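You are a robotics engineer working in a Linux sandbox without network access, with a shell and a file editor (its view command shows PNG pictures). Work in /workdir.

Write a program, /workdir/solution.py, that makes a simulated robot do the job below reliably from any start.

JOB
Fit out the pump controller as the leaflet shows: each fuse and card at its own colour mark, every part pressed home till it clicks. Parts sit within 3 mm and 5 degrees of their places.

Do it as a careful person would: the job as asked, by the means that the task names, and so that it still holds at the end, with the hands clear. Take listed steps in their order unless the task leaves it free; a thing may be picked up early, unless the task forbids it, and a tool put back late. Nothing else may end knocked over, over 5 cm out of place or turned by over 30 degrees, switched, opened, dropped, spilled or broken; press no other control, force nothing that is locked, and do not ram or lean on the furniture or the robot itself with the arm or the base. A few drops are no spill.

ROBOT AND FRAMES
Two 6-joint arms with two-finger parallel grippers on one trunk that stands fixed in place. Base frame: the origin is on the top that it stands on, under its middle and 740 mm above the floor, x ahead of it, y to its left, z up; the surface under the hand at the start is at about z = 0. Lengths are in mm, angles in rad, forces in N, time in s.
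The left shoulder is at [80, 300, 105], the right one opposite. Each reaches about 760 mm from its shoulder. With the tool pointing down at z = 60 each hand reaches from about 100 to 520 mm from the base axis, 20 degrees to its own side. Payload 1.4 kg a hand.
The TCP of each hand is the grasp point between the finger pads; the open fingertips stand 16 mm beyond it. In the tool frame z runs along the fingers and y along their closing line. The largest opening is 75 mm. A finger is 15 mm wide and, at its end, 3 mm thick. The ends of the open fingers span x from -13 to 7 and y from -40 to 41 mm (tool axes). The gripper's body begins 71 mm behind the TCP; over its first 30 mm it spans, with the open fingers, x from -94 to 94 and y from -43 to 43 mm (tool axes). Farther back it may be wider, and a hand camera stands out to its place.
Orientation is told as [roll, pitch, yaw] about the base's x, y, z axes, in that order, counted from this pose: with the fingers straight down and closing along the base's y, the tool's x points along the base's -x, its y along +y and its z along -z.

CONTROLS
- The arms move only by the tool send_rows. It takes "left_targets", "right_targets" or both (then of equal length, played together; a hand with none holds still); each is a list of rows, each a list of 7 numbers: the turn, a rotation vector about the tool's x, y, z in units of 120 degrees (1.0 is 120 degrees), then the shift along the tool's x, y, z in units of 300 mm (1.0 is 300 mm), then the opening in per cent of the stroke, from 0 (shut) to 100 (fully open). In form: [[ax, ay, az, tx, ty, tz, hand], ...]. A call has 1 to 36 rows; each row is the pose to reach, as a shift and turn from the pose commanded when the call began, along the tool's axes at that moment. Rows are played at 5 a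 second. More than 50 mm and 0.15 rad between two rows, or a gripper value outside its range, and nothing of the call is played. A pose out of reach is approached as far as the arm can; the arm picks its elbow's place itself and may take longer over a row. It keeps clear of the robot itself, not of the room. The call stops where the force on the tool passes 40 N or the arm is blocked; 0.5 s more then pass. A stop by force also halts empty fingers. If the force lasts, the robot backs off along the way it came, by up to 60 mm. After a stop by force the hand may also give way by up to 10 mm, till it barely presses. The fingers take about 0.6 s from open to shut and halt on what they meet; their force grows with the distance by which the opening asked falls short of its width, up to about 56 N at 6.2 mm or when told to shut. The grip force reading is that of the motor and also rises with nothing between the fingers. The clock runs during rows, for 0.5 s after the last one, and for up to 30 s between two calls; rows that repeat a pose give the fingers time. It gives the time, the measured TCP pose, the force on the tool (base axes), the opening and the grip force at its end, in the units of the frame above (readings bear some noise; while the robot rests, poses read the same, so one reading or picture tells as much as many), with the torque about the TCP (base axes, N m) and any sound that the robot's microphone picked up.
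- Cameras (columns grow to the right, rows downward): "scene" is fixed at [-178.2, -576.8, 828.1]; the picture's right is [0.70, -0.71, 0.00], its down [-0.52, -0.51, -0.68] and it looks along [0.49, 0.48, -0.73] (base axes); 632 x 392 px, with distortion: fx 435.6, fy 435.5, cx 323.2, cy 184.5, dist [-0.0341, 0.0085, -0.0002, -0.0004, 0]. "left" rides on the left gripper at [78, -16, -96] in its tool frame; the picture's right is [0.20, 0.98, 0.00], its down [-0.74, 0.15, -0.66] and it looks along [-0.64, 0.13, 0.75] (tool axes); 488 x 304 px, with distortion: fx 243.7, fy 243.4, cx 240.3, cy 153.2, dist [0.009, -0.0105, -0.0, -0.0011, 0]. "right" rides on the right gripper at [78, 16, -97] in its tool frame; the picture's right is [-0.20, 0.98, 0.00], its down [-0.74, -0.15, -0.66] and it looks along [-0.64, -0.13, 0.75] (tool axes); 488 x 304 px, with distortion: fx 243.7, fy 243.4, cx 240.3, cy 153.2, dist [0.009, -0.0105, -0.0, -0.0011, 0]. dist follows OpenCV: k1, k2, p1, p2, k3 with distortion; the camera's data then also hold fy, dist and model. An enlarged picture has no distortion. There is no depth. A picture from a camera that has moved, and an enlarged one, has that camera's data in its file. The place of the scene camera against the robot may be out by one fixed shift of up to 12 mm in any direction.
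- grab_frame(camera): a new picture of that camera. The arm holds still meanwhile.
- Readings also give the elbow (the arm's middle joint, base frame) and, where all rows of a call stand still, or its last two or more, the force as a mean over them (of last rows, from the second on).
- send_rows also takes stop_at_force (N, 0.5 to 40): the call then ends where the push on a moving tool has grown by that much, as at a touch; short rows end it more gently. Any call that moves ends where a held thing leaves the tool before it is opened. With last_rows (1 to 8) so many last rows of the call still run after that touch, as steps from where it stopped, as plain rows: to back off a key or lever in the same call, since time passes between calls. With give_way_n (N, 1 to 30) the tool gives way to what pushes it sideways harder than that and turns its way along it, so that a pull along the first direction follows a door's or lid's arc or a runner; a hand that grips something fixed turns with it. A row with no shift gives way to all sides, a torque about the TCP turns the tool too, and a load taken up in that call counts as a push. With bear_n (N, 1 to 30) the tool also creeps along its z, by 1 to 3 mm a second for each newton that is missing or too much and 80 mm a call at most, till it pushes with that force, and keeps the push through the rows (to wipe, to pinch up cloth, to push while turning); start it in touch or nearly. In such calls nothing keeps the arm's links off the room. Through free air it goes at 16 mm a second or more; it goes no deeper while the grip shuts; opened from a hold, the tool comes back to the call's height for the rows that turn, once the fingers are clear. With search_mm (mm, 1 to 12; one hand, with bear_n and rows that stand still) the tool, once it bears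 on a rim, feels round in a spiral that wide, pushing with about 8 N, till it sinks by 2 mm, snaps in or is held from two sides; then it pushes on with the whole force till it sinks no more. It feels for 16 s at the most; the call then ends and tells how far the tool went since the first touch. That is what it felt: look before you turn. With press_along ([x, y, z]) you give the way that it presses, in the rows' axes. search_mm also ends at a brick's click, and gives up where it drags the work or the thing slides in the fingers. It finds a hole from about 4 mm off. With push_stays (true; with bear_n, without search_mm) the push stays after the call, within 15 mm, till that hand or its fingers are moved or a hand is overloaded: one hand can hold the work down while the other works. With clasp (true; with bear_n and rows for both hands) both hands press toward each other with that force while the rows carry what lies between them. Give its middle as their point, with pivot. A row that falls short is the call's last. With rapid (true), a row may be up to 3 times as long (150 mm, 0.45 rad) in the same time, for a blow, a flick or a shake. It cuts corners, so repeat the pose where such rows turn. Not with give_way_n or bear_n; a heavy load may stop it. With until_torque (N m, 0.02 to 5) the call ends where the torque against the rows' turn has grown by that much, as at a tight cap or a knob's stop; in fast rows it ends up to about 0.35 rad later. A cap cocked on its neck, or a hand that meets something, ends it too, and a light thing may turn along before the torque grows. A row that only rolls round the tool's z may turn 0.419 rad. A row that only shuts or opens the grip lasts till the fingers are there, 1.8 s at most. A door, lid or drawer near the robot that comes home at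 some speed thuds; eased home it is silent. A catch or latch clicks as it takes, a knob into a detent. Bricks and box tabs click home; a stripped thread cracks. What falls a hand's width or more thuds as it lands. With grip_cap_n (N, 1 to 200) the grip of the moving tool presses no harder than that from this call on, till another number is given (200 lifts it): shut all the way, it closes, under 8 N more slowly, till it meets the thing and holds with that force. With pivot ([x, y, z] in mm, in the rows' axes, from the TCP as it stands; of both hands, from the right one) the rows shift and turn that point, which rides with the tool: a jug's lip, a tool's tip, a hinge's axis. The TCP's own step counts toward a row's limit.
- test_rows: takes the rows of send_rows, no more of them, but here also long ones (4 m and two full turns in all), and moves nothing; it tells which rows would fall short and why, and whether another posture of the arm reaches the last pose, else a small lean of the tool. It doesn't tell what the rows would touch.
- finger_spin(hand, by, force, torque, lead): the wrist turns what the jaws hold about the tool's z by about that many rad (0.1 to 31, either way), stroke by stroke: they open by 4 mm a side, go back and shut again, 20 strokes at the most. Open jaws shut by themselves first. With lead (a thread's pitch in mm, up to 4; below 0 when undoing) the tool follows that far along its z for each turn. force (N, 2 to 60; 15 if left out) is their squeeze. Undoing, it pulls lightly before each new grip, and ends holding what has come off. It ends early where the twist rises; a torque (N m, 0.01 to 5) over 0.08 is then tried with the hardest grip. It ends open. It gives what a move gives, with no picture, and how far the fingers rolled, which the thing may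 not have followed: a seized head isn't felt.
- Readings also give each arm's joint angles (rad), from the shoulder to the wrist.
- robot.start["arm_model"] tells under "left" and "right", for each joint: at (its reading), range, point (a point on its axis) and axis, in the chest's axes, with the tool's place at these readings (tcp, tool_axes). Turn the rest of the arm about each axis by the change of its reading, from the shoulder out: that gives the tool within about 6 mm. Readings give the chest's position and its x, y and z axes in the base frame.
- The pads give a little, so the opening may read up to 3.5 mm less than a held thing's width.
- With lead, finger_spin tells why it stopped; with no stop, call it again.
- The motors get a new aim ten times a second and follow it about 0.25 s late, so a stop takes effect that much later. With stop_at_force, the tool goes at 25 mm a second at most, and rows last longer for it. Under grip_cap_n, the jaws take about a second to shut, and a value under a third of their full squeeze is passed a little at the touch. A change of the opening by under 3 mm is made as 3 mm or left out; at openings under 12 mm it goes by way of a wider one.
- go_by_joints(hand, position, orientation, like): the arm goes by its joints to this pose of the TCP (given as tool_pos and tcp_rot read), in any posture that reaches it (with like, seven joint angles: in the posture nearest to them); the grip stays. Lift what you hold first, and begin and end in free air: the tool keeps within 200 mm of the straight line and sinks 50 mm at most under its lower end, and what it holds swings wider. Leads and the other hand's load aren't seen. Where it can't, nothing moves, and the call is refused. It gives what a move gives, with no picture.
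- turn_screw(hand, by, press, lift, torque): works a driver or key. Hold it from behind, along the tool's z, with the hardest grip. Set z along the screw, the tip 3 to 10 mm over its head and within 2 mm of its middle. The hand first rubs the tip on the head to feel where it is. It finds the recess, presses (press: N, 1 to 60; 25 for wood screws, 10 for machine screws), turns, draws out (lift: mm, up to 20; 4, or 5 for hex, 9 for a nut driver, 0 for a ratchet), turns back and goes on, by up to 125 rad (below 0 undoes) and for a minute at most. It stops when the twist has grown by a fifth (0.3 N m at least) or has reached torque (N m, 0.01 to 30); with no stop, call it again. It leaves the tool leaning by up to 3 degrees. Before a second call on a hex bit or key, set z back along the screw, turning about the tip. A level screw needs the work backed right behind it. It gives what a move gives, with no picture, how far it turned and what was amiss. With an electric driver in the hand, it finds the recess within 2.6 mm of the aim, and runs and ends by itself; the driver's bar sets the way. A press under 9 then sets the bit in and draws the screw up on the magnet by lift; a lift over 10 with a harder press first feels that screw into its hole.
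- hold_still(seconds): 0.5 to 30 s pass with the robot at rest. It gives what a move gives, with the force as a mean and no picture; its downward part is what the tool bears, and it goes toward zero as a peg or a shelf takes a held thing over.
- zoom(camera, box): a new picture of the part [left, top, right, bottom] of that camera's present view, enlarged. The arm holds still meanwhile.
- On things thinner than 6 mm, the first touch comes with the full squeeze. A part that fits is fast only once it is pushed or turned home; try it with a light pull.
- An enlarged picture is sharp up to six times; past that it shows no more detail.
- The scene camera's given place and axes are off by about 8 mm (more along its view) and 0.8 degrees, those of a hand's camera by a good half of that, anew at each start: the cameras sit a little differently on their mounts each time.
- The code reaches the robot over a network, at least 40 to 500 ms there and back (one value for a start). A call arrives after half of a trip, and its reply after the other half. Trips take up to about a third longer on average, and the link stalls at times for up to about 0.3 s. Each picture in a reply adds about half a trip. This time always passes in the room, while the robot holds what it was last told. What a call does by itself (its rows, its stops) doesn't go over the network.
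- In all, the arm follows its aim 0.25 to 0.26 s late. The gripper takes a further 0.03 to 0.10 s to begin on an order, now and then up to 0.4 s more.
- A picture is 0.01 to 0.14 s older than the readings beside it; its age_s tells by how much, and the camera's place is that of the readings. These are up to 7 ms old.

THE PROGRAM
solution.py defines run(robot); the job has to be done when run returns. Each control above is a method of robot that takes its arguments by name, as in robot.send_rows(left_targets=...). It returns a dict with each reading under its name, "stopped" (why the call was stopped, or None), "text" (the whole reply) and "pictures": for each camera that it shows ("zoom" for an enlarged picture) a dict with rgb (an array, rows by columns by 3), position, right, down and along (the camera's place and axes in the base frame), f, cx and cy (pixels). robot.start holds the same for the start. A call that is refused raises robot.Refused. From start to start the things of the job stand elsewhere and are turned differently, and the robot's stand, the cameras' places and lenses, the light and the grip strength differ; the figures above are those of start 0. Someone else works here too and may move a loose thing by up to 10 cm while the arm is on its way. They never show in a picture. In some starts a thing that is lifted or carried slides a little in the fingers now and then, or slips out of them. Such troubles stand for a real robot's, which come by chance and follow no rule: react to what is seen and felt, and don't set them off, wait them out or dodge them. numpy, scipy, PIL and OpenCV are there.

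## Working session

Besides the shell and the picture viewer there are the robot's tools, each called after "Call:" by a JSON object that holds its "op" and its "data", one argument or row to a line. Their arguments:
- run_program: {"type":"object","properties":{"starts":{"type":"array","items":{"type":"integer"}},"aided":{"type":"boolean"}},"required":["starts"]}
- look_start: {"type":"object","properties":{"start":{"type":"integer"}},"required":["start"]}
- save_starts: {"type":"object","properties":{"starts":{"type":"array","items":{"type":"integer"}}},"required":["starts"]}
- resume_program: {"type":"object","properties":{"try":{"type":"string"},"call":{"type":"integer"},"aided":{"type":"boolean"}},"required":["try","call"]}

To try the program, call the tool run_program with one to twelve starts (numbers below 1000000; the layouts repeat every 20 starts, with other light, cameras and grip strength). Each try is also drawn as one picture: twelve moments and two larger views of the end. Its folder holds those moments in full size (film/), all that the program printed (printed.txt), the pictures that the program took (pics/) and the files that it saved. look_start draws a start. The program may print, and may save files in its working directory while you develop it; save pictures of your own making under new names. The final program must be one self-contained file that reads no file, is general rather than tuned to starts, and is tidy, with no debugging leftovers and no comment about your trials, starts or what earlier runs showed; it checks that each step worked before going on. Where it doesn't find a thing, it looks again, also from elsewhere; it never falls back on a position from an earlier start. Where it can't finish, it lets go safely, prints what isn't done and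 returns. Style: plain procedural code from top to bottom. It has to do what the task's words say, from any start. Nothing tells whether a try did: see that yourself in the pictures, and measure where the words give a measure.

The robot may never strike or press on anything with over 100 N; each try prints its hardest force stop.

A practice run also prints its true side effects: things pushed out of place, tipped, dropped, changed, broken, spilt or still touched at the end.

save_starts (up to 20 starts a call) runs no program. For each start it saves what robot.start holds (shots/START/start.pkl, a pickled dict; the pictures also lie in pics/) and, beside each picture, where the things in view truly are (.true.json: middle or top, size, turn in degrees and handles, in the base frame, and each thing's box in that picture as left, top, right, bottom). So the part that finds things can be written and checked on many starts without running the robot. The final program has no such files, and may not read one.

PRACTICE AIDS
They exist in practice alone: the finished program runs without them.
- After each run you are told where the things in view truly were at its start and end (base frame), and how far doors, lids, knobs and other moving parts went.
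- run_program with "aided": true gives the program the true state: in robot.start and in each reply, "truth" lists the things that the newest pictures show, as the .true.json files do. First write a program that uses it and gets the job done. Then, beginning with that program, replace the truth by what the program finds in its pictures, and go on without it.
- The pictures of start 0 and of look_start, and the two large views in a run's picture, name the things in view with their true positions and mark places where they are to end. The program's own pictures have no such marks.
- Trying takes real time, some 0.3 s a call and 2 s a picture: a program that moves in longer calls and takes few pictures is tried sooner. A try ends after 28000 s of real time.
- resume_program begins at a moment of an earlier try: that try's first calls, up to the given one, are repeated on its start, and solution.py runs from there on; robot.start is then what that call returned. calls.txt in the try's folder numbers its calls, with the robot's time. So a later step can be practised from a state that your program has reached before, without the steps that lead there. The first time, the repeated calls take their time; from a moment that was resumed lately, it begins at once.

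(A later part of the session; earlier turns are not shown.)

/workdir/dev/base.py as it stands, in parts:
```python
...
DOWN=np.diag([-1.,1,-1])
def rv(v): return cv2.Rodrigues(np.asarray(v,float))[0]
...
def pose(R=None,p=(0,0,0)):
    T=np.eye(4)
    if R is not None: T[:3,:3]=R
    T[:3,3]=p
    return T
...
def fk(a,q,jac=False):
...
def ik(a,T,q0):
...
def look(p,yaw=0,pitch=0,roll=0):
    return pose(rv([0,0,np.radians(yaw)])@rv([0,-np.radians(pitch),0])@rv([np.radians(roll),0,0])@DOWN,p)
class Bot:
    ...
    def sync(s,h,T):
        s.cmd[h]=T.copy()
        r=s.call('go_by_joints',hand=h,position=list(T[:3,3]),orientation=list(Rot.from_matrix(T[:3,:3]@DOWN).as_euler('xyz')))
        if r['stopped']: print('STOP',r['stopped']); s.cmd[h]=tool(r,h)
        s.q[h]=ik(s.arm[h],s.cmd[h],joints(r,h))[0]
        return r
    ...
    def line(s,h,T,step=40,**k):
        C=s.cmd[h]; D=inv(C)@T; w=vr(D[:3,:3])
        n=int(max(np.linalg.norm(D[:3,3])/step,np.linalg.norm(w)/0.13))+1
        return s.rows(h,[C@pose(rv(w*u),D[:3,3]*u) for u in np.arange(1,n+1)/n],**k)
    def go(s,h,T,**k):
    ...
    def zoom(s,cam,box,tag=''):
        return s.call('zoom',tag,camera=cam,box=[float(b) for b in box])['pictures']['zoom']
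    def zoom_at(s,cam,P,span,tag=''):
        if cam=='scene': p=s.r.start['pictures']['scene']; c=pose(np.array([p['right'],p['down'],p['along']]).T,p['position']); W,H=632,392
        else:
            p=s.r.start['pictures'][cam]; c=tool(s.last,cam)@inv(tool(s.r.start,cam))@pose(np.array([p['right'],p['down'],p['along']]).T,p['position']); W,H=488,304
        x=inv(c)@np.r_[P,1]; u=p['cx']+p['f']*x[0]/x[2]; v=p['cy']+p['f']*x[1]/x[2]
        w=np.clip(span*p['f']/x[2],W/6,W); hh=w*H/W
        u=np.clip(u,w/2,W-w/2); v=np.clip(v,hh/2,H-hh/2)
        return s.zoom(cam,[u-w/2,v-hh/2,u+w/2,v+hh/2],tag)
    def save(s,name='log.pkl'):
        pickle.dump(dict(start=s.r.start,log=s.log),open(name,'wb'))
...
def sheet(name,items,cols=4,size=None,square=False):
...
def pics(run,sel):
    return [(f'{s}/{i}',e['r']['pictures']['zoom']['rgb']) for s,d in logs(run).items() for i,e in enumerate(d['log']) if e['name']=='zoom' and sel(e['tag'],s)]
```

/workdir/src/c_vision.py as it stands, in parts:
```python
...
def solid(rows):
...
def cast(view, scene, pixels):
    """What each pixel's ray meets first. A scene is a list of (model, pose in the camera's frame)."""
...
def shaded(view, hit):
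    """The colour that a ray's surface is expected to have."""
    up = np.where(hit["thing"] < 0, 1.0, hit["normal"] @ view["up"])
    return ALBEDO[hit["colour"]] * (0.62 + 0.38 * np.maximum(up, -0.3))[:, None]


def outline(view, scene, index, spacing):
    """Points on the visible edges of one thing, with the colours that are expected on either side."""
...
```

```bash
cd /workdir; python -c "
import sys; sys.path.insert(0,'dev')
from base import *
it=pics('007',lambda t,s:t.startswith('part') and 'converter' in t)+pics('006',lambda t,s:t.startswith('near') and 'converter' in t)+pics('007',lambda t,s:t.startswith('part') and 'card' in t)+pics('006',lambda t,s:t.startswith('near') and 'card' in t)
print(len(it)); sheet('v/a.png',it[:24],6,(330,330),True)
it=pics('007',lambda t,s:t.startswith('part') and 'plug' in t)+pics('006',lambda t,s:t.startswith('near') and 'plug' in t and s==1)
print(len(it)); 
it=[(l,im[95:295,216:416] if im.shape[1]>500 else im) for l,im in it]
sheet('v/b.png',it[:16],6,(330,330),True)
"; ls pics runs/002_start1 runs/003_start7 | head -30
```

```text
15
18
pics:

runs/002_start1:
pics

runs/003_start7:
calls.txt
film
film.png
pics
printed.txt
solution.py
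z0_zoom.png
z1_zoom.png
z2_zoom.png
z3_zoom.png
z4_zoom.png
z5_zoom.png
z6_zoom.png
z7_zoom.png
```

View /workdir/v/a.png

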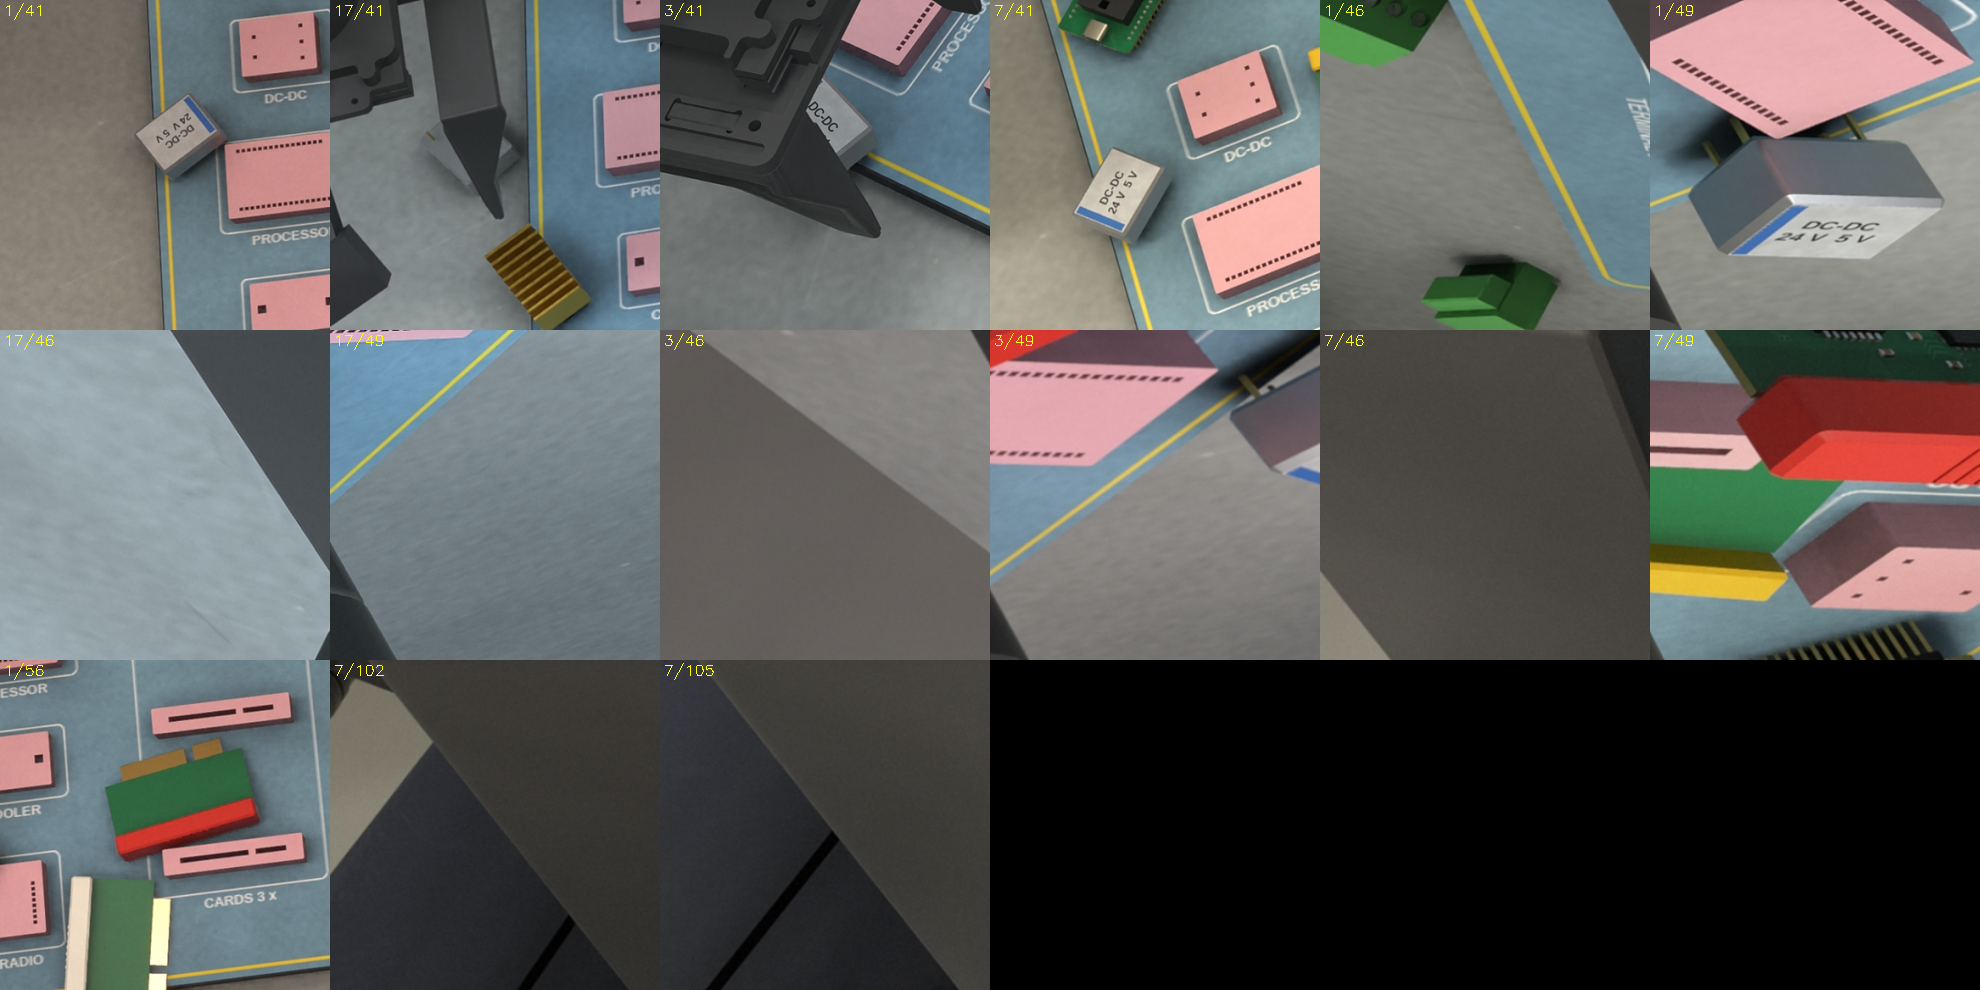

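View /workdir/v/b.png

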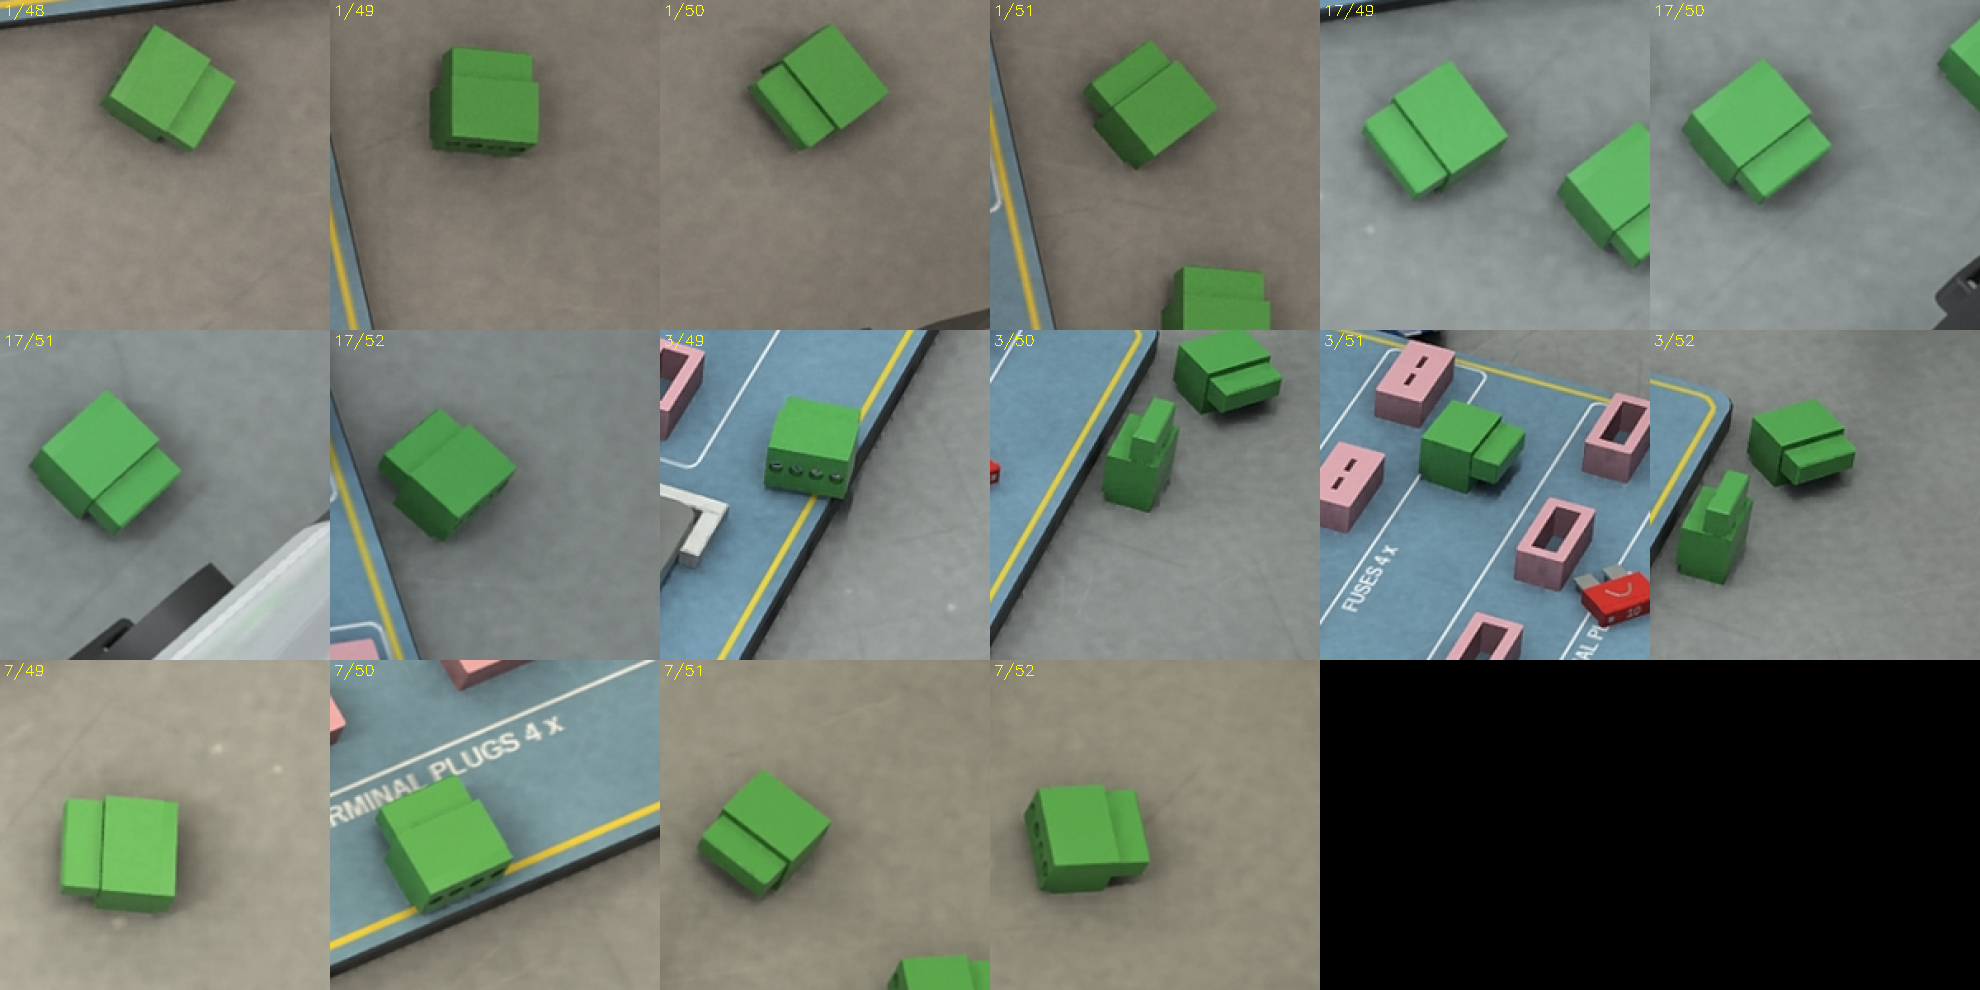

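```bash
cd /workdir; python -c "
import sys; sys.path.insert(0,'dev')
from base import *
import glob
fs=sorted(glob.glob('runs/003_start7/z*_zoom.png'));print(fs)
it=[(f[-12:],cv2.imread(f)[:,:,::-1]) for f in fs]
sheet('v/a.png',it[:12],3,(632,389))
"
```

```text
['runs/003_start7/z0_zoom.png', 'runs/003_start7/z1_zoom.png', 'runs/003_start7/z2_zoom.png', 'runs/003_start7/z3_zoom.png', 'runs/003_start7/z4_zoom.png', 'runs/003_start7/z5_zoom.png', 'runs/003_start7/z6_zoom.png', 'runs/003_start7/z7_zoom.png']
```

View /workdir/v/a.png

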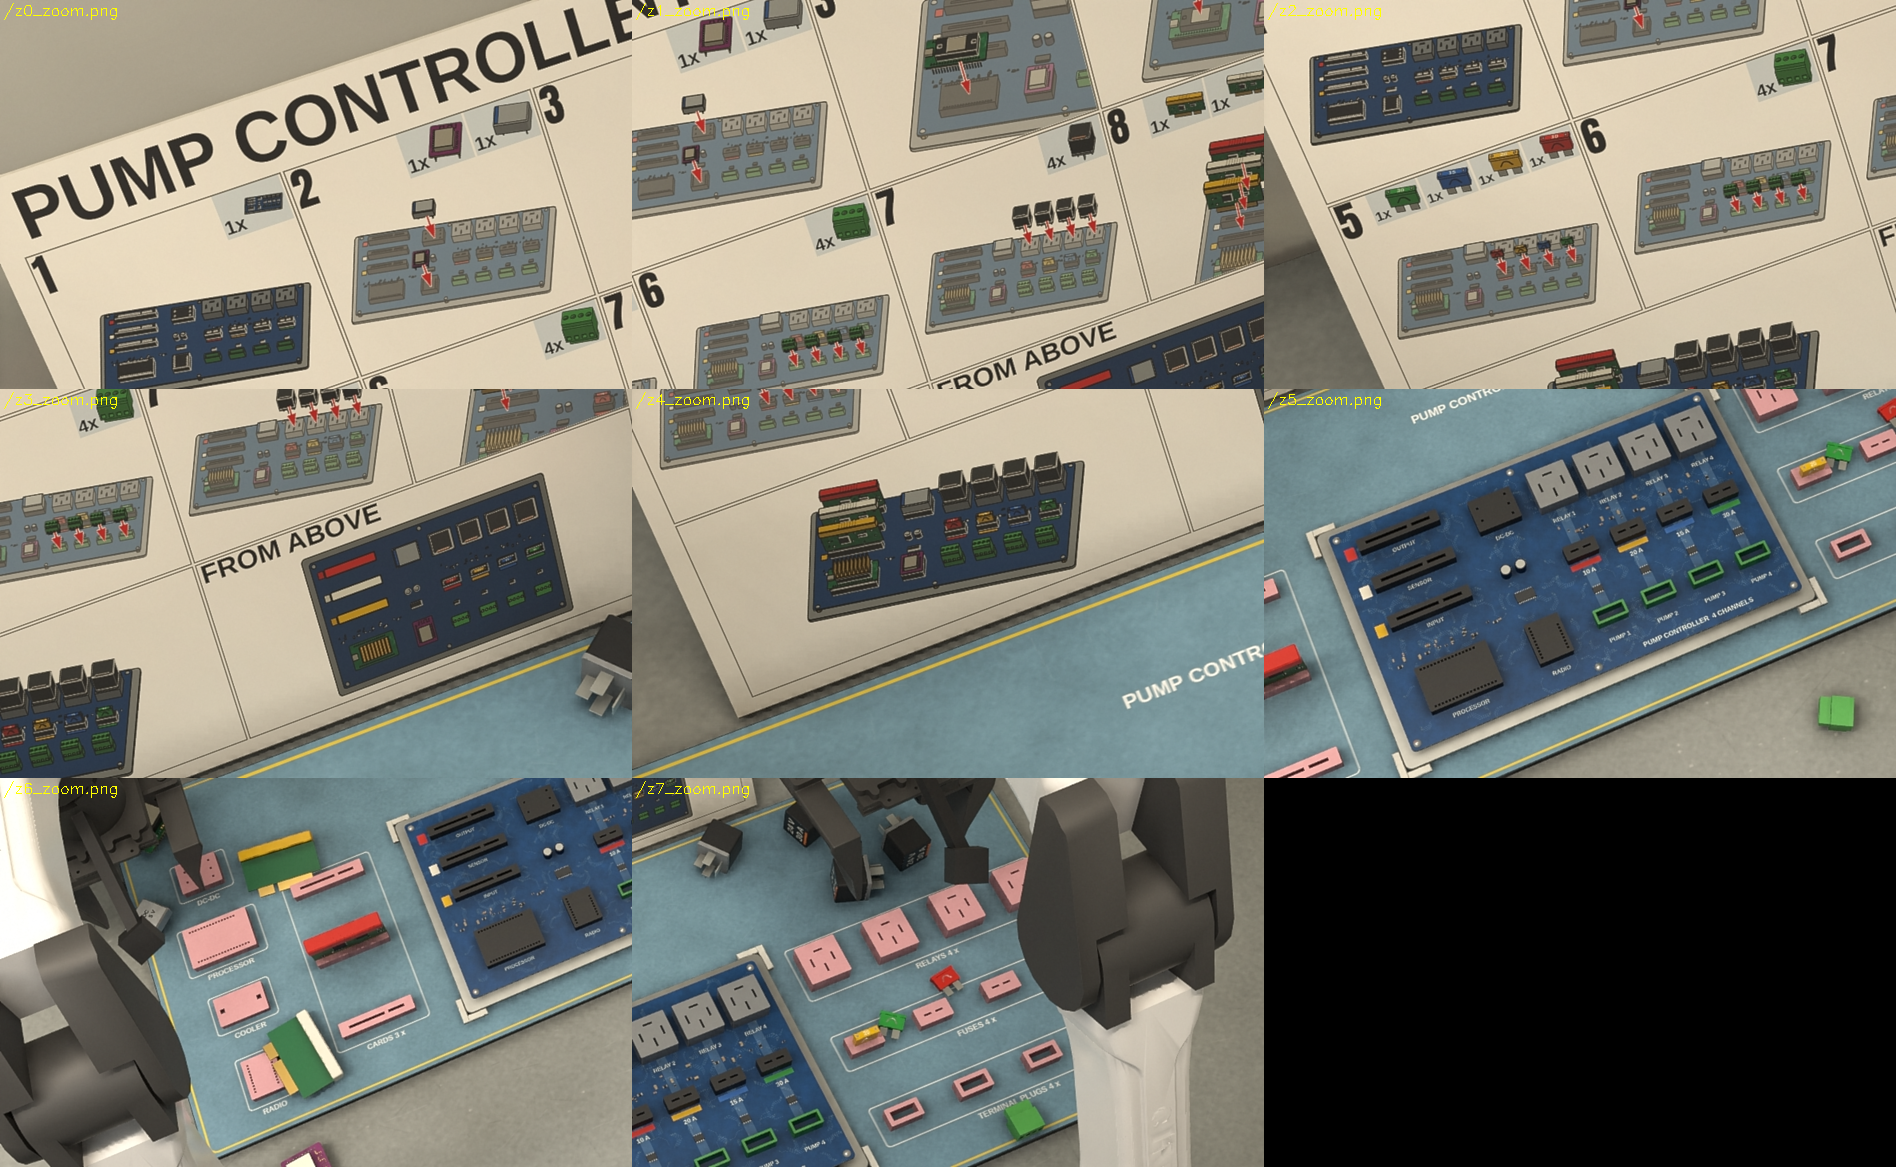

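```bash
cd /workdir/dev; cat > t.py <<'EOF'
from base import *
np.set_printoptions(precision=3,suppress=True,linewidth=200)
A=pickle.load(open('arms.pkl','rb'))
for h in A:
    a=A[h]; print(h); print(np.c_[a['at'],a['rng'],a['pt'],a['ax']]); print(a['T'])
a=A['left']
for z in (30,50):
 for r in (150,200,250,300,350,400,450,500,550,600):
    out=[]
    for yaw in (0,90):
        ok=[]
        for pitch in range(-60,91,5):
            T=pose(rv([0,-np.radians(pitch),0])@rv([0,0,np.radians(yaw)])@DOWN,[60+r,300,z])
            if any(ik(a,T,q0)[1] for q0 in (a['at'],[0,.8,1.,.3,1.57,-yaw/57.3],[0,.2,1.9,1.,1.57,yaw/57.3])): ok.append(pitch)
        out.append((ok[0],ok[-1]) if ok else None)
    print(z,r,out)
EOF
python t.py
```

```text
left
[[  0.006  -2.583   3.019  60.    300.     64.1     0.      0.     -1.   ]
 [  0.45   -1.536   2.059  80.    299.9   105.      0.006   1.      0.   ]
 [  1.33    0.035   3.054 194.7   299.2   342.8     0.006   1.      0.   ]
 [  1.386  -1.536   1.536 446.8   297.7   350.7     0.006   1.      0.   ]
 [  1.566   0.035   3.107 484.5   297.5   275.7     1.     -0.006  -0.024]
 [  0.006  -2.059   2.059 444.2   297.5   241.4     0.024   0.004   1.   ]]
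[[ -1.     -0.     -0.024 397.   ]
 [ -0.      1.     -0.004 297.   ]
 [  0.024  -0.004  -1.    111.5  ]
 [  0.      0.      0.      1.   ]]
right
[[   0.006   -2.583    3.019   60.    -300.      64.1      0.       0.       1.   ]
 [   0.461   -1.536    2.059   80.    -299.9    105.      -0.006    1.       0.   ]
 [   1.286    0.035    3.054  197.4   -299.2    341.5     -0.006    1.       0.   ]
 [   1.424   -1.536    1.536  449.1   -297.7    357.8     -0.006    1.       0.   ]
 [   1.569    0.035    3.107  486.5   -297.5    282.7     -1.      -0.006    0.028]
 [   0.007   -2.059    2.059  446.    -297.6    248.5     -0.028    0.002   -1.   ]]
[[  -1.       0.002   -0.028  398.3  ]
 [   0.002    1.       0.002 -297.3  ]
 [   0.029    0.002   -1.     118.8  ]
 [   0.       0.       0.       1.   ]]
30 150 [(-55, 50), (-45, 85)]
30 200 [(-40, 55), (-40, 45)]
30 250 [(-35, 60), (-35, 50)]
30 300 [(-25, 65), (-25, 60)]
30 350 [(-15, 80), (-20, 70)]
30 400 [(-10, 80), (-15, 75)]
30 450 [(0, 85), (-5, 80)]
30 500 [(10, 90), (0, 85)]
30 550 [(25, 90), (10, 90)]
30 600 [(35, 90), (25, 90)]
50 150 [(-45, 50), (-40, 90)]
50 200 [(-35, 65), (-35, 55)]
50 250 [(-30, 65), (-30, 55)]
50 300 [(-20, 70), (-25, 60)]
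50 350 [(-15, 80), (-15, 75)]
50 400 [(-5, 85), (-10, 80)]
50 450 [(5, 85), (-5, 80)]
50 500 [(15, 90), (5, 85)]
50 550 [(25, 90), (15, 90)]
50 600 [(35, 90), (25, 90)]
```

```bash
cd /workdir; cat > src/b_kit.py <<'EOF'
# ---------------------------------------------------------------- the kit, as boxes
# The kit's frame has its origin on the bench under the backplane's middle; x points away from the robot.

COLOURS = {
    "table": (.52, .52, .50), "mat": (.38, .53, .62), "pcb": (.16, .28, .50), "pink": (.88, .62, .66),
    "black": (.17, .17, .17), "hole": (.04, .04, .04), "grey": (.52, .52, .54), "steel": (.68, .68, .66),
    "white": (.88, .88, .85), "green": (.28, .62, .28), "red": (.85, .20, .17), "yellow": (.88, .70, .17),
    "blue": (.16, .36, .75), "card": (.15, .42, .24), "gold": (.70, .55, .20), "purple": (.45, .14, .42),
    "orange": (.90, .45, .15), "maroon": (.30, .18, .20), "hidden": (.15, .15, .15)}
ALBEDO = np.array(list(COLOURS.values()), np.float32)
TABLE, HIDDEN = 0, len(COLOURS) - 1
MAT_TOP, HOLDER_TOP, BOARD_TOP = 8.0, 17.7, 21.3


def block(colour, x, y, long_x, long_y, bottom, top):
    return [(colour, (x - long_x / 2, y - long_y / 2, bottom), (x + long_x / 2, y + long_y / 2, top))]


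def paint(colour, x, y, long_x, long_y, z):
    return block(colour, x, y, long_x, long_y, z, z + 0.03)


def frame(colour, x, y, long_x, long_y, wall, bottom, top, corner=0):
    rows = []
    for side in (-1, 1):
        rows += block(colour, x + side * (long_x - wall) / 2, y, wall, long_y - 2 * corner, bottom, top)
        rows += block(colour, x, y + side * (long_y - wall) / 2, long_x - 2 * corner, wall, bottom, top)
    return rows


HOLES = {
    "card": [(0, 8.5, 2.25, 30.65), (0, -17, 2.25, 13.65)],
    "converter": [(x, 11, 1.65, 1.65) for x in (-5, 5)] + [(x, -11, 1.65, 1.65) for x in (-8, 0, 8)],
    "relay": [(8.4, 0, 1.5, 7), (0, 8.4, 7, 1.5), (0, -8.4, 7, 1.5), (-7, 0, 7, 1.5)],
    "fuse": [(0, y, 1.5, 5.8) for y in (-4.6, 4.6)],
    "processor": [(x, (8.5 - i) * 2.54, 1.43, 1.43) for x, n in ((14, 16), (-14, 18)) for i in range(n)],
    "wireless": [((i - 4.5) * 2.54, y, 1.43, 1.43) for y, n in ((9.5, 10), (-9.5, 8)) for i in range(n)],
    "cooler": [(0, y, 3.65, 3.65) for y in (-15.5, 15.5)]}
FUSE_COLOURS, CARD_COLOURS = ("red", "yellow", "blue", "green"), ("red", "white", "yellow")
CHANNELS = [-14 - 36 * i for i in range(4)]
# Sockets and holders: kind, middle of the top face, size.
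SOCKETS = ([("wireless", (-50, 32, 30), (30, 25)), ("converter", (54, 30, 30), (25, 32)),
            ("processor", (-50, 98, 30), (33, 52))]
           + [("fuse", (2, y, 30), (11, 24)) for y in CHANNELS]
           + [("plug", (-50, y, 31.1), (10.7, 23.1)) for y in CHANNELS]
           + [("relay", (54, y, 34), (29.2, 29.2)) for y in CHANNELS]
           + [("card", (x, 98, 31.1), (9, 59.9)) for x in (66, 35, 4)])
HOLDERS = ([("converter", (116.2, 321.7, HOLDER_TOP), (28, 35)), ("processor", (52.4, 321.7, HOLDER_TOP), (36, 55)),
            ("cooler", (-10, 321.5, HOLDER_TOP), (25, 41)), ("wireless", (-73.3, 321.8, HOLDER_TOP), (33, 28))]
           + [("card", (x, 222, HOLDER_TOP), (12.2, 63.1)) for x in (66.8, 0.9, -65)]
           + [(kind, (x, y, HOLDER_TOP), size) for y in (-192, -248, -304, -358) for kind, x, size in
              (("relay", 66.4, (32.6, 32.6)), ("fuse", -5.3, (14, 27.5)), ("plug", -67, (13.8, 26.2)))])
PRINTED_FRAMES = [(116.3, 321.8, 37.2, 49.2), (52.5, 321.8, 45.1, 69.4), (-9.4, 321.8, 35.3, 53.2), (-73.2, 321.8, 45.3, 41.2),
                  (0.6, 221.9, 161, 81.4), (64.5, -274.9, 47.2, 207.2), (-5.3, -274.9, 31.3, 207.2), (-68.2, -274.9, 33.2, 207.2)]


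def socket_rows(kind, place, size, bottom, colour, hole_colour):
    x, y, top = place
    if kind == "plug":
        return frame(colour, x, y, *size, (size[0] - 7.03) / 2, bottom, top)
    rows = block(colour, x, y, *size, bottom, top)
    for dx, dy, long_x, long_y in HOLES[kind]:
        rows += paint(hole_colour, x + dx, y + dy, long_x, long_y, top)
    return rows


def kit_rows():
    rows = block("black", 44.4, 0, 327.6, 768, 0, 7.9) + paint("mat", 44.4, 0, 327.6, 768, 7.94)
    rows += frame("yellow", 44.4, 0, 321.2, 761, 1.8, MAT_TOP, MAT_TOP + 0.03, 5)
    for printed in PRINTED_FRAMES:
        rows += frame("white", *printed, 1.3, MAT_TOP, MAT_TOP + 0.03, 3)
    for a, b in itertools.product((-1, 1), repeat=2):
        rows += block("white", a * 96 - 0.2, b * 147.9, 4.6, 21, MAT_TOP, 12.4)
        rows += block("white", a * 87.85 - 0.2, b * 156.1, 21, 4.6, MAT_TOP, 12.4)
    for holder in HOLDERS:
        rows += socket_rows(*holder, MAT_TOP, "pink", "maroon")
    rows += block("steel", -0.2, 0, 185.1, 305.3, MAT_TOP, 13.4) + block("pcb", -0.1, 0, 169.9, 290, 19.7, BOARD_TOP)
    for socket in SOCKETS:
        rows += socket_rows(*socket, BOARD_TOP, {"relay": "grey", "plug": "green"}.get(socket[0], "black"), "hole")
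    for colour, y in zip(FUSE_COLOURS, CHANNELS):
        rows += paint(colour, -7.05, y, 4.2, 22.2, BOARD_TOP) + paint("black", -27.7, y, 4.5, 7.5, BOARD_TOP)
    for colour, x in zip(CARD_COLOURS, (66, 35, 4)):
        rows += paint(colour, x, 134.5, 9.3, 7.25, BOARD_TOP)
    return rows + paint("black", -11.7, 34, 7.1, 14.4, BOARD_TOP) + block("hidden", 4, 34, 8, 19, BOARD_TOP, 33)
EOF
cd dev; cat > vis.py <<'EOF'
import sys; sys.path.insert(0,'/workdir/dev')
from base import logs,sheet,pickle,time,tool,joints
for f in ('src/a_geom.py','src/b_kit.py','src/c_vision.py'): exec(compile(open('/workdir/'+f).read(),f,'exec'))
np.set_printoptions(precision=2,suppress=True,linewidth=200)
YM={1:50,3:-50,7:-50,17:-50}
def mkview(p,ym,gain=None):
    C=pose(np.array([p['right'],p['down'],p['along']]).T,p['position']-[330,ym,0]); U,_,V=np.linalg.svd(C[:3,:3]); C[:3,:3]=U@V
    im=cv2.GaussianBlur(p['rgb'].astype(np.float32)/255,(0,0),0.7)
    return dict(rgb=p['rgb'],image=im,f=p['f'],c=np.array([p['cx'],p['cy']]),given=C,up=C[2,:3].copy())
def draw(view,scene,S=1,idx=(0,)):
    im=cv2.resize(view['rgb'],None,fx=S,fy=S,interpolation=cv2.INTER_CUBIC)
    for i in idx:
        for u,v in outline(view,scene,i,3/S+1)['pixels']: im[int((v+.5)*S),int((u+.5)*S)]=(255,255,0) if i==0 else (255,0,255)
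    return im
def render(view,scene,step=1):
    h,w=view['rgb'].shape[:2]; g=np.mgrid[0:h:step,0:w:step]; px=np.c_[g[1].ravel(),g[0].ravel()].astype(float)
    return np.concatenate([shaded(view,cast(view,scene,px[i:i+8000])) for i in range(0,len(px),8000)]).reshape(*g[0].shape,3).astype(np.float32)
KIT=solid(kit_rows())
EOF
cd ..; python -c "
import sys; sys.path.insert(0,'dev')
from base import *
it=pics('006',lambda t,s:t.startswith('finger ') and s==7)
it+=pics('007',lambda t,s:t=='gripz' and s==7)+pics('007',lambda t,s:t=='gripz' and s==3)
print(len(it)); sheet('v/a.png',it[:16],4,(488,308))
"
```

```text
18
```

View /workdir/v/a.png

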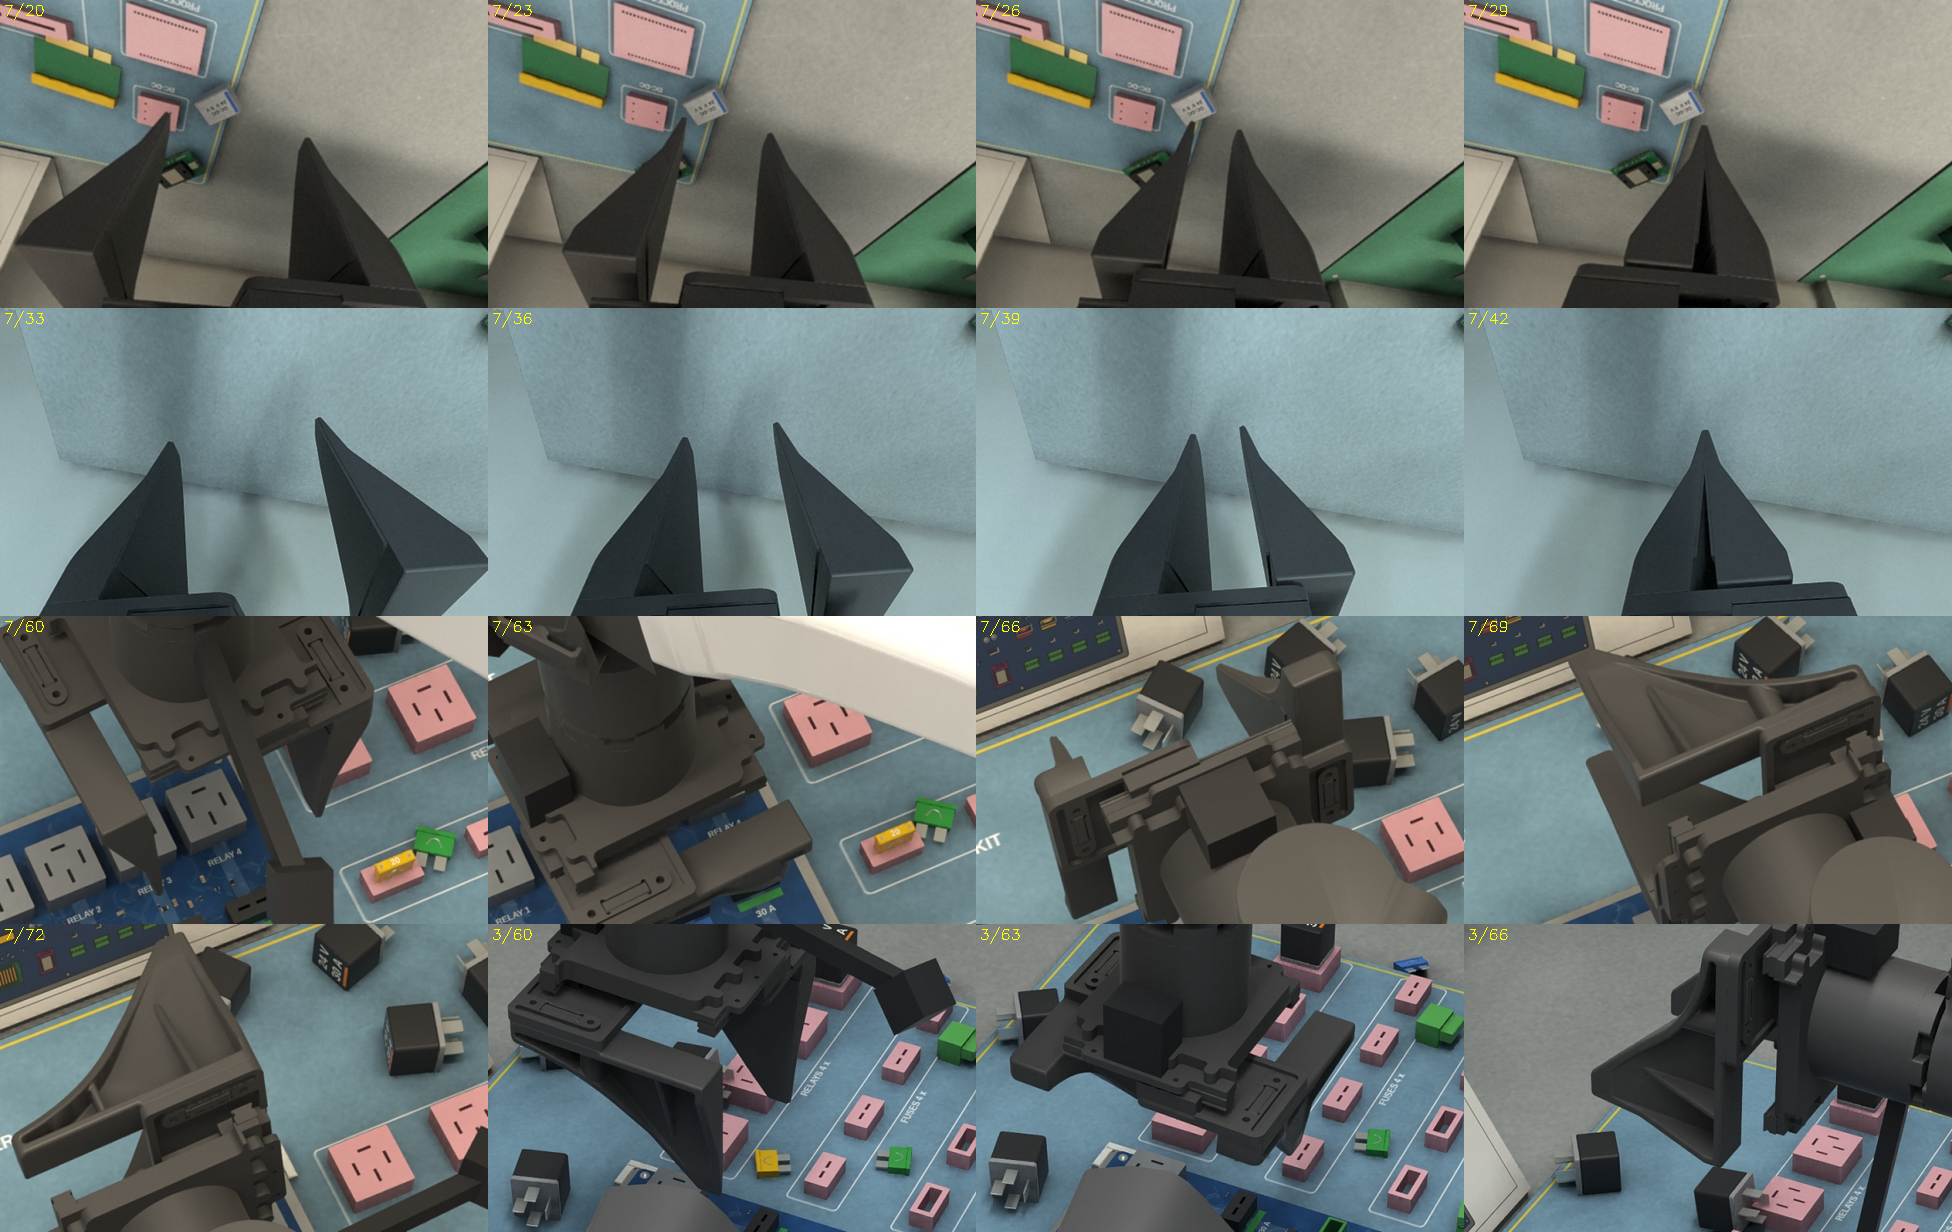

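```bash
cd /workdir; cat > solution.py <<'EOF'
import sys; sys.path.insert(0,'/workdir/dev')
from base import *
def run(robot):
    b=Bot(robot); rng=np.random.default_rng(1); ym=-50
    cam=robot.start['pictures']['scene']['position']
    for h,p in (('left',[250,250,150]),('right',[250,-330,150])): b.sync(h,b.cmd[h]); b.go(h,look(p))
    P=np.array([400,-170,230.]); d=(cam-P)/np.linalg.norm(cam-P)
    def fr(y=None,x=None):
        z=np.array([1,.35,0.]); z-=d*(z@d); z/=np.linalg.norm(z)
        yy=y if y is not None else np.cross(z,x)
        return pose(np.array([np.cross(yy,z),yy,z]).T,P+z*50)
    for tag,T in (('y+',fr(y=d)),('x+',fr(x=d)),('x-',fr(x=-d)),('y-',fr(y=-d))):
        if b.go('right',T,opening=100) is None: continue
        for o in (100,0):
            b.rows('right',[T]*4,opening=o)
            b.zoom_at('scene',(T@[-20,0,-60,1])[:3],400,f'g {tag} {o} wide'); b.zoom_at('scene',(T@[-20,0,-25,1])[:3],60,f'g {tag} {o} tip')
    b.go('right',look([250,-330,150]),opening=100)
    for h,lo,hi in (('right',-360,-60),('left',20,230)):
        n=0; s=1 if h=='left' else -1
        while n<26:
            p=np.array([rng.uniform(230,480),rng.uniform(lo,hi),rng.uniform(85,140)])
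            az=np.degrees(np.arctan2(p[1]-300*s,p[0]-60))
            T=look(p,az+rng.uniform(-100,100),rng.uniform(-25,25),rng.uniform(-8,8))
            q,ok=ik(b.arm[h],T,b.q[h])
            aim=T[:3,3]+T[:3,:3]@[-60,0,70]
            if not ok or not(230<aim[0]<450 and -380<aim[1]<290): continue
            if min(fk(b.arm[h],b.q[h]+(q-b.q[h])*u)[2,3] for u in np.linspace(0,1,9))<80: continue
            b.go(h,T); b.zoom(h,[0,0,488,304],'full'); n+=1
            if n%4==0:
                for k in range(2):
                    b.line(h,pose(rv(rng.normal(0,.02,3)),[0,0,0])@pose(T[:3,:3])+np.c_[np.zeros((4,3)),np.r_[p+rng.normal(0,4,3),0]]); b.zoom(h,[0,0,488,304],'full')
        for o in (100,60,25,0):
            T=look([250,150*s-50,100]); b.go(h,T); b.rows(h,[T]*4,opening=o); b.zoom(h,[120,60,370,216],f'tips {h} {o}')
        b.go(h,look([250,250 if s>0 else -330,150]),opening=100)
    b.save()
EOF
cd dev; cat > t.py <<'EOF'
from vis import *
it=[]
for s in range(20):
    p=pickle.load(open(f'../shots/{s}/start.pkl','rb'))['pictures']['scene']; it.append((f"{s} {p['position'].round()} {p['f']}",p['rgb']))
sheet('../v/a.png',it,4,(474,294))
EOF
python t.py
```

```text
(no output)
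```

Call:
{"op": "run_program", "data": {
  "starts": [7,27,17],
  "aided": true
}}

```text
start 7: the program ran to its end; ended at 230 s after 197 calls; force stops 0; side effects: none; picture: runs/008_start7/film.png
truly, at the start (base frame, mm): converter module middle [419.0, 322.0, 18.0], turned -46.0 degrees; wireless module middle [175.0, 263.0, 8.0], turned -174.0 degrees; processor module middle [512.0, 297.0, 17.0], turned -45.0 degrees; red blade fuse middle [345.0, -322.0, 11.0], turned 100.0 degrees; yellow blade fuse middle [325.0, -242.0, 20.0], turned -90.0 degrees; blue blade fuse middle [356.0, -424.0, 11.0], turned -42.0 degrees; green blade fuse middle [330.0, -267.0, 11.0], turned 53.0 degrees; terminal plug middle [159.0, -178.0, 7.0], turned -29.0 degrees; terminal plug middle [224.0, -317.0, 15.0], turned -89.0 degrees; terminal plug middle [373.0, -482.0, 7.0], turned 21.0 degrees; terminal plug middle [316.0, -500.0, 7.0], turned 160.0 degrees; cube relay middle [511.0, -209.0, 21.0], turned 155.0 degrees; cube relay middle [446.0, -297.0, 21.0], turned -142.0 degrees; cube relay middle [511.0, -290.0, 21.0], turned -122.0 degrees; cube relay middle [464.0, -343.0, 21.0], turned 82.0 degrees; red output card middle [331.0, 172.0, 32.0], turned -90.0 degrees
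truly, at the end (base frame, mm): converter module middle [419.0, 322.0, 18.0], turned -46.0 degrees; wireless module middle [175.0, 263.0, 8.0], turned -174.0 degrees; processor module middle [512.0, 297.0, 17.0], turned -45.0 degrees; finned cooler middle [156.0, 321.0, 11.0], turned 60.0 degrees; red blade fuse middle [345.0, -322.0, 11.0], turned 100.0 degrees; yellow blade fuse middle [325.0, -242.0, 20.0], turned -90.0 degrees; blue blade fuse middle [356.0, -424.0, 11.0], turned -42.0 degrees; green blade fuse middle [330.0, -267.0, 11.0], turned 53.0 degrees; terminal plug middle [159.0, -178.0, 7.0], turned -29.0 degrees; terminal plug middle [224.0, -317.0, 15.0], turned -89.0 degrees; terminal plug middle [373.0, -482.0, 7.0], turned 21.0 degrees; terminal plug middle [316.0, -500.0, 7.0], turned 160.0 degrees; cube relay middle [511.0, -209.0, 21.0], turned 155.0 degrees; cube relay middle [446.0, -297.0, 21.0], turned -142.0 degrees; cube relay middle [511.0, -290.0, 21.0], turned -122.0 degrees; cube relay middle [464.0, -343.0, 21.0], turned 82.0 degrees
unreachable right [ 441.4543577  -147.23524793  246.2265921 ] [ 0.24  0.29  2.65 -1.71  1.33  2.75]
unreachable right [ 441.4543577  -147.23524793  246.2265921 ] [ 0.46  0.15  2.7  -1.61  1.53 -2.03]

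start 27: the program ran to its end; ended at 220 s after 197 calls; force stops 0; side effects: none; picture: runs/008_start27/film.png
truly, at the start (base frame, mm): converter module middle [419.0, 322.0, 18.0], turned -46.0 degrees; wireless module middle [175.0, 263.0, 8.0], turned -174.0 degrees; processor module middle [512.0, 297.0, 17.0], turned -45.0 degrees; finned cooler middle [156.0, 321.0, 11.0], turned 60.0 degrees; red blade fuse middle [345.0, -322.0, 11.0], turned 100.0 degrees; blue blade fuse middle [356.0, -424.0, 11.0], turned -42.0 degrees; green blade fuse middle [330.0, -267.0, 11.0], turned 53.0 degrees; terminal plug middle [159.0, -178.0, 7.0], turned -29.0 degrees; terminal plug middle [224.0, -317.0, 15.0], turned -89.0 degrees; terminal plug middle [373.0, -482.0, 7.0], turned 21.0 degrees; terminal plug middle [316.0, -500.0, 7.0], turned 160.0 degrees; cube relay middle [511.0, -209.0, 21.0], turned 155.0 degrees; cube relay middle [446.0, -297.0, 21.0], turned -142.0 degrees; cube relay middle [511.0, -290.0, 21.0], turned -122.0 degrees; cube relay middle [464.0, -343.0, 21.0], turned 82.0 degrees; red output card middle [331.0, 172.0, 32.0], turned -90.0 degrees
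truly, at the end (base frame, mm): converter module middle [419.0, 322.0, 18.0], turned -46.0 degrees; wireless module middle [175.0, 263.0, 8.0], turned -174.0 degrees; processor module middle [512.0, 297.0, 17.0], turned -45.0 degrees; finned cooler middle [156.0, 321.0, 11.0], turned 60.0 degrees; red blade fuse middle [345.0, -322.0, 11.0], turned 100.0 degrees; yellow blade fuse middle [325.0, -242.0, 20.0], turned -90.0 degrees; blue blade fuse middle [356.0, -424.0, 11.0], turned -42.0 degrees; green blade fuse middle [330.0, -267.0, 11.0], turned 53.0 degrees; terminal plug middle [224.0, -317.0, 15.0], turned -89.0 degrees; terminal plug middle [373.0, -482.0, 7.0], turned 21.0 degrees; terminal plug middle [316.0, -500.0, 7.0], turned 160.0 degrees; cube relay middle [446.0, -297.0, 21.0], turned -142.0 degrees; cube relay middle [511.0, -290.0, 21.0], turned -122.0 degrees; cube relay middle [464.0, -343.0, 21.0], turned 82.0 degrees; red output card middle [331.0, 172.0, 32.0], turned -90.0 degrees; white sensor card middle [258.0, 240.0, 16.0], turned 11.0 degrees
unreachable right [ 446.50883811 -151.68487256  231.21823025] [ 0.21 -0.13  2.65 -0.98  1.41  2.14]
unreachable right [ 446.50883811 -151.68487256  231.21823025] [ 0.45 -0.08  2.69 -1.06  1.65 -2.58]

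start 17: the program ran to its end; ended at 227 s after 190 calls; force stops 0; side effects: none; picture: runs/008_start17/film.png
truly, at the start (base frame, mm): converter module middle [390.0, 359.0, 10.0], turned 38.0 degrees; wireless module middle [161.0, 262.0, 8.0], turned -171.0 degrees; processor module middle [535.0, 214.0, 17.0], turned 32.0 degrees; finned cooler middle [318.0, 327.0, 19.0], turned -148.0 degrees; red blade fuse middle [293.0, -327.0, 11.0], turned -152.0 degrees; yellow blade fuse middle [325.0, -242.0, 20.0], turned -90.0 degrees; green blade fuse middle [325.0, -298.0, 20.0], turned -90.0 degrees; terminal plug middle [179.0, -235.0, 7.0], turned 23.0 degrees; terminal plug middle [158.0, -274.0, 7.0], turned 117.0 degrees; terminal plug middle [375.0, -454.0, 7.0], turned -59.0 degrees; cube relay middle [478.0, -253.0, 21.0], turned -139.0 degrees; cube relay middle [395.0, -298.0, 29.0], turned -90.0 degrees; cube relay middle [510.0, -299.0, 21.0], turned -177.0 degrees; cube relay middle [447.0, -329.0, 21.0], turned -145.0 degrees; red output card middle [281.0, 155.0, 19.0], turned 11.0 degrees; white sensor card middle [125.0, 41.0, 4.0], turned 106.0 degrees
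truly, at the end (base frame, mm): converter module middle [390.0, 359.0, 10.0], turned 38.0 degrees; wireless module middle [161.0, 262.0, 8.0], turned -171.0 degrees; processor module middle [535.0, 214.0, 17.0], turned 32.0 degrees; finned cooler middle [318.0, 327.0, 19.0], turned -148.0 degrees; red blade fuse middle [293.0, -327.0, 11.0], turned -152.0 degrees; yellow blade fuse middle [325.0, -242.0, 20.0], turned -90.0 degrees; blue blade fuse middle [294.0, -474.0, 3.0], turned -171.0 degrees; green blade fuse middle [325.0, -298.0, 20.0], turned -90.0 degrees; terminal plug middle [179.0, -235.0, 7.0], turned 23.0 degrees; terminal plug middle [158.0, -274.0, 7.0], turned 117.0 degrees; terminal plug middle [164.0, -332.0, 7.0], turned 121.0 degrees; cube relay middle [478.0, -253.0, 21.0], turned -139.0 degrees; cube relay middle [395.0, -298.0, 29.0], turned -90.0 degrees; cube relay middle [510.0, -299.0, 21.0], turned -177.0 degrees; cube relay middle [447.0, -329.0, 21.0], turned -145.0 degrees; red output card middle [281.0, 155.0, 19.0], turned 11.0 degrees
unreachable right [ 439.28783038 -146.93073832  250.59795012] [ 0.14  0.1   2.63 -1.62  1.22  1.29]
unreachable right [ 439.28783038 -146.93073832  250.59795012] [ 0.25  0.39  2.61 -1.88  1.31  2.82]
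unreachable right [ 439.28783038 -146.93073832  250.59795012] [ 0.45  0.25  2.68 -1.79  1.5  -1.98]
```

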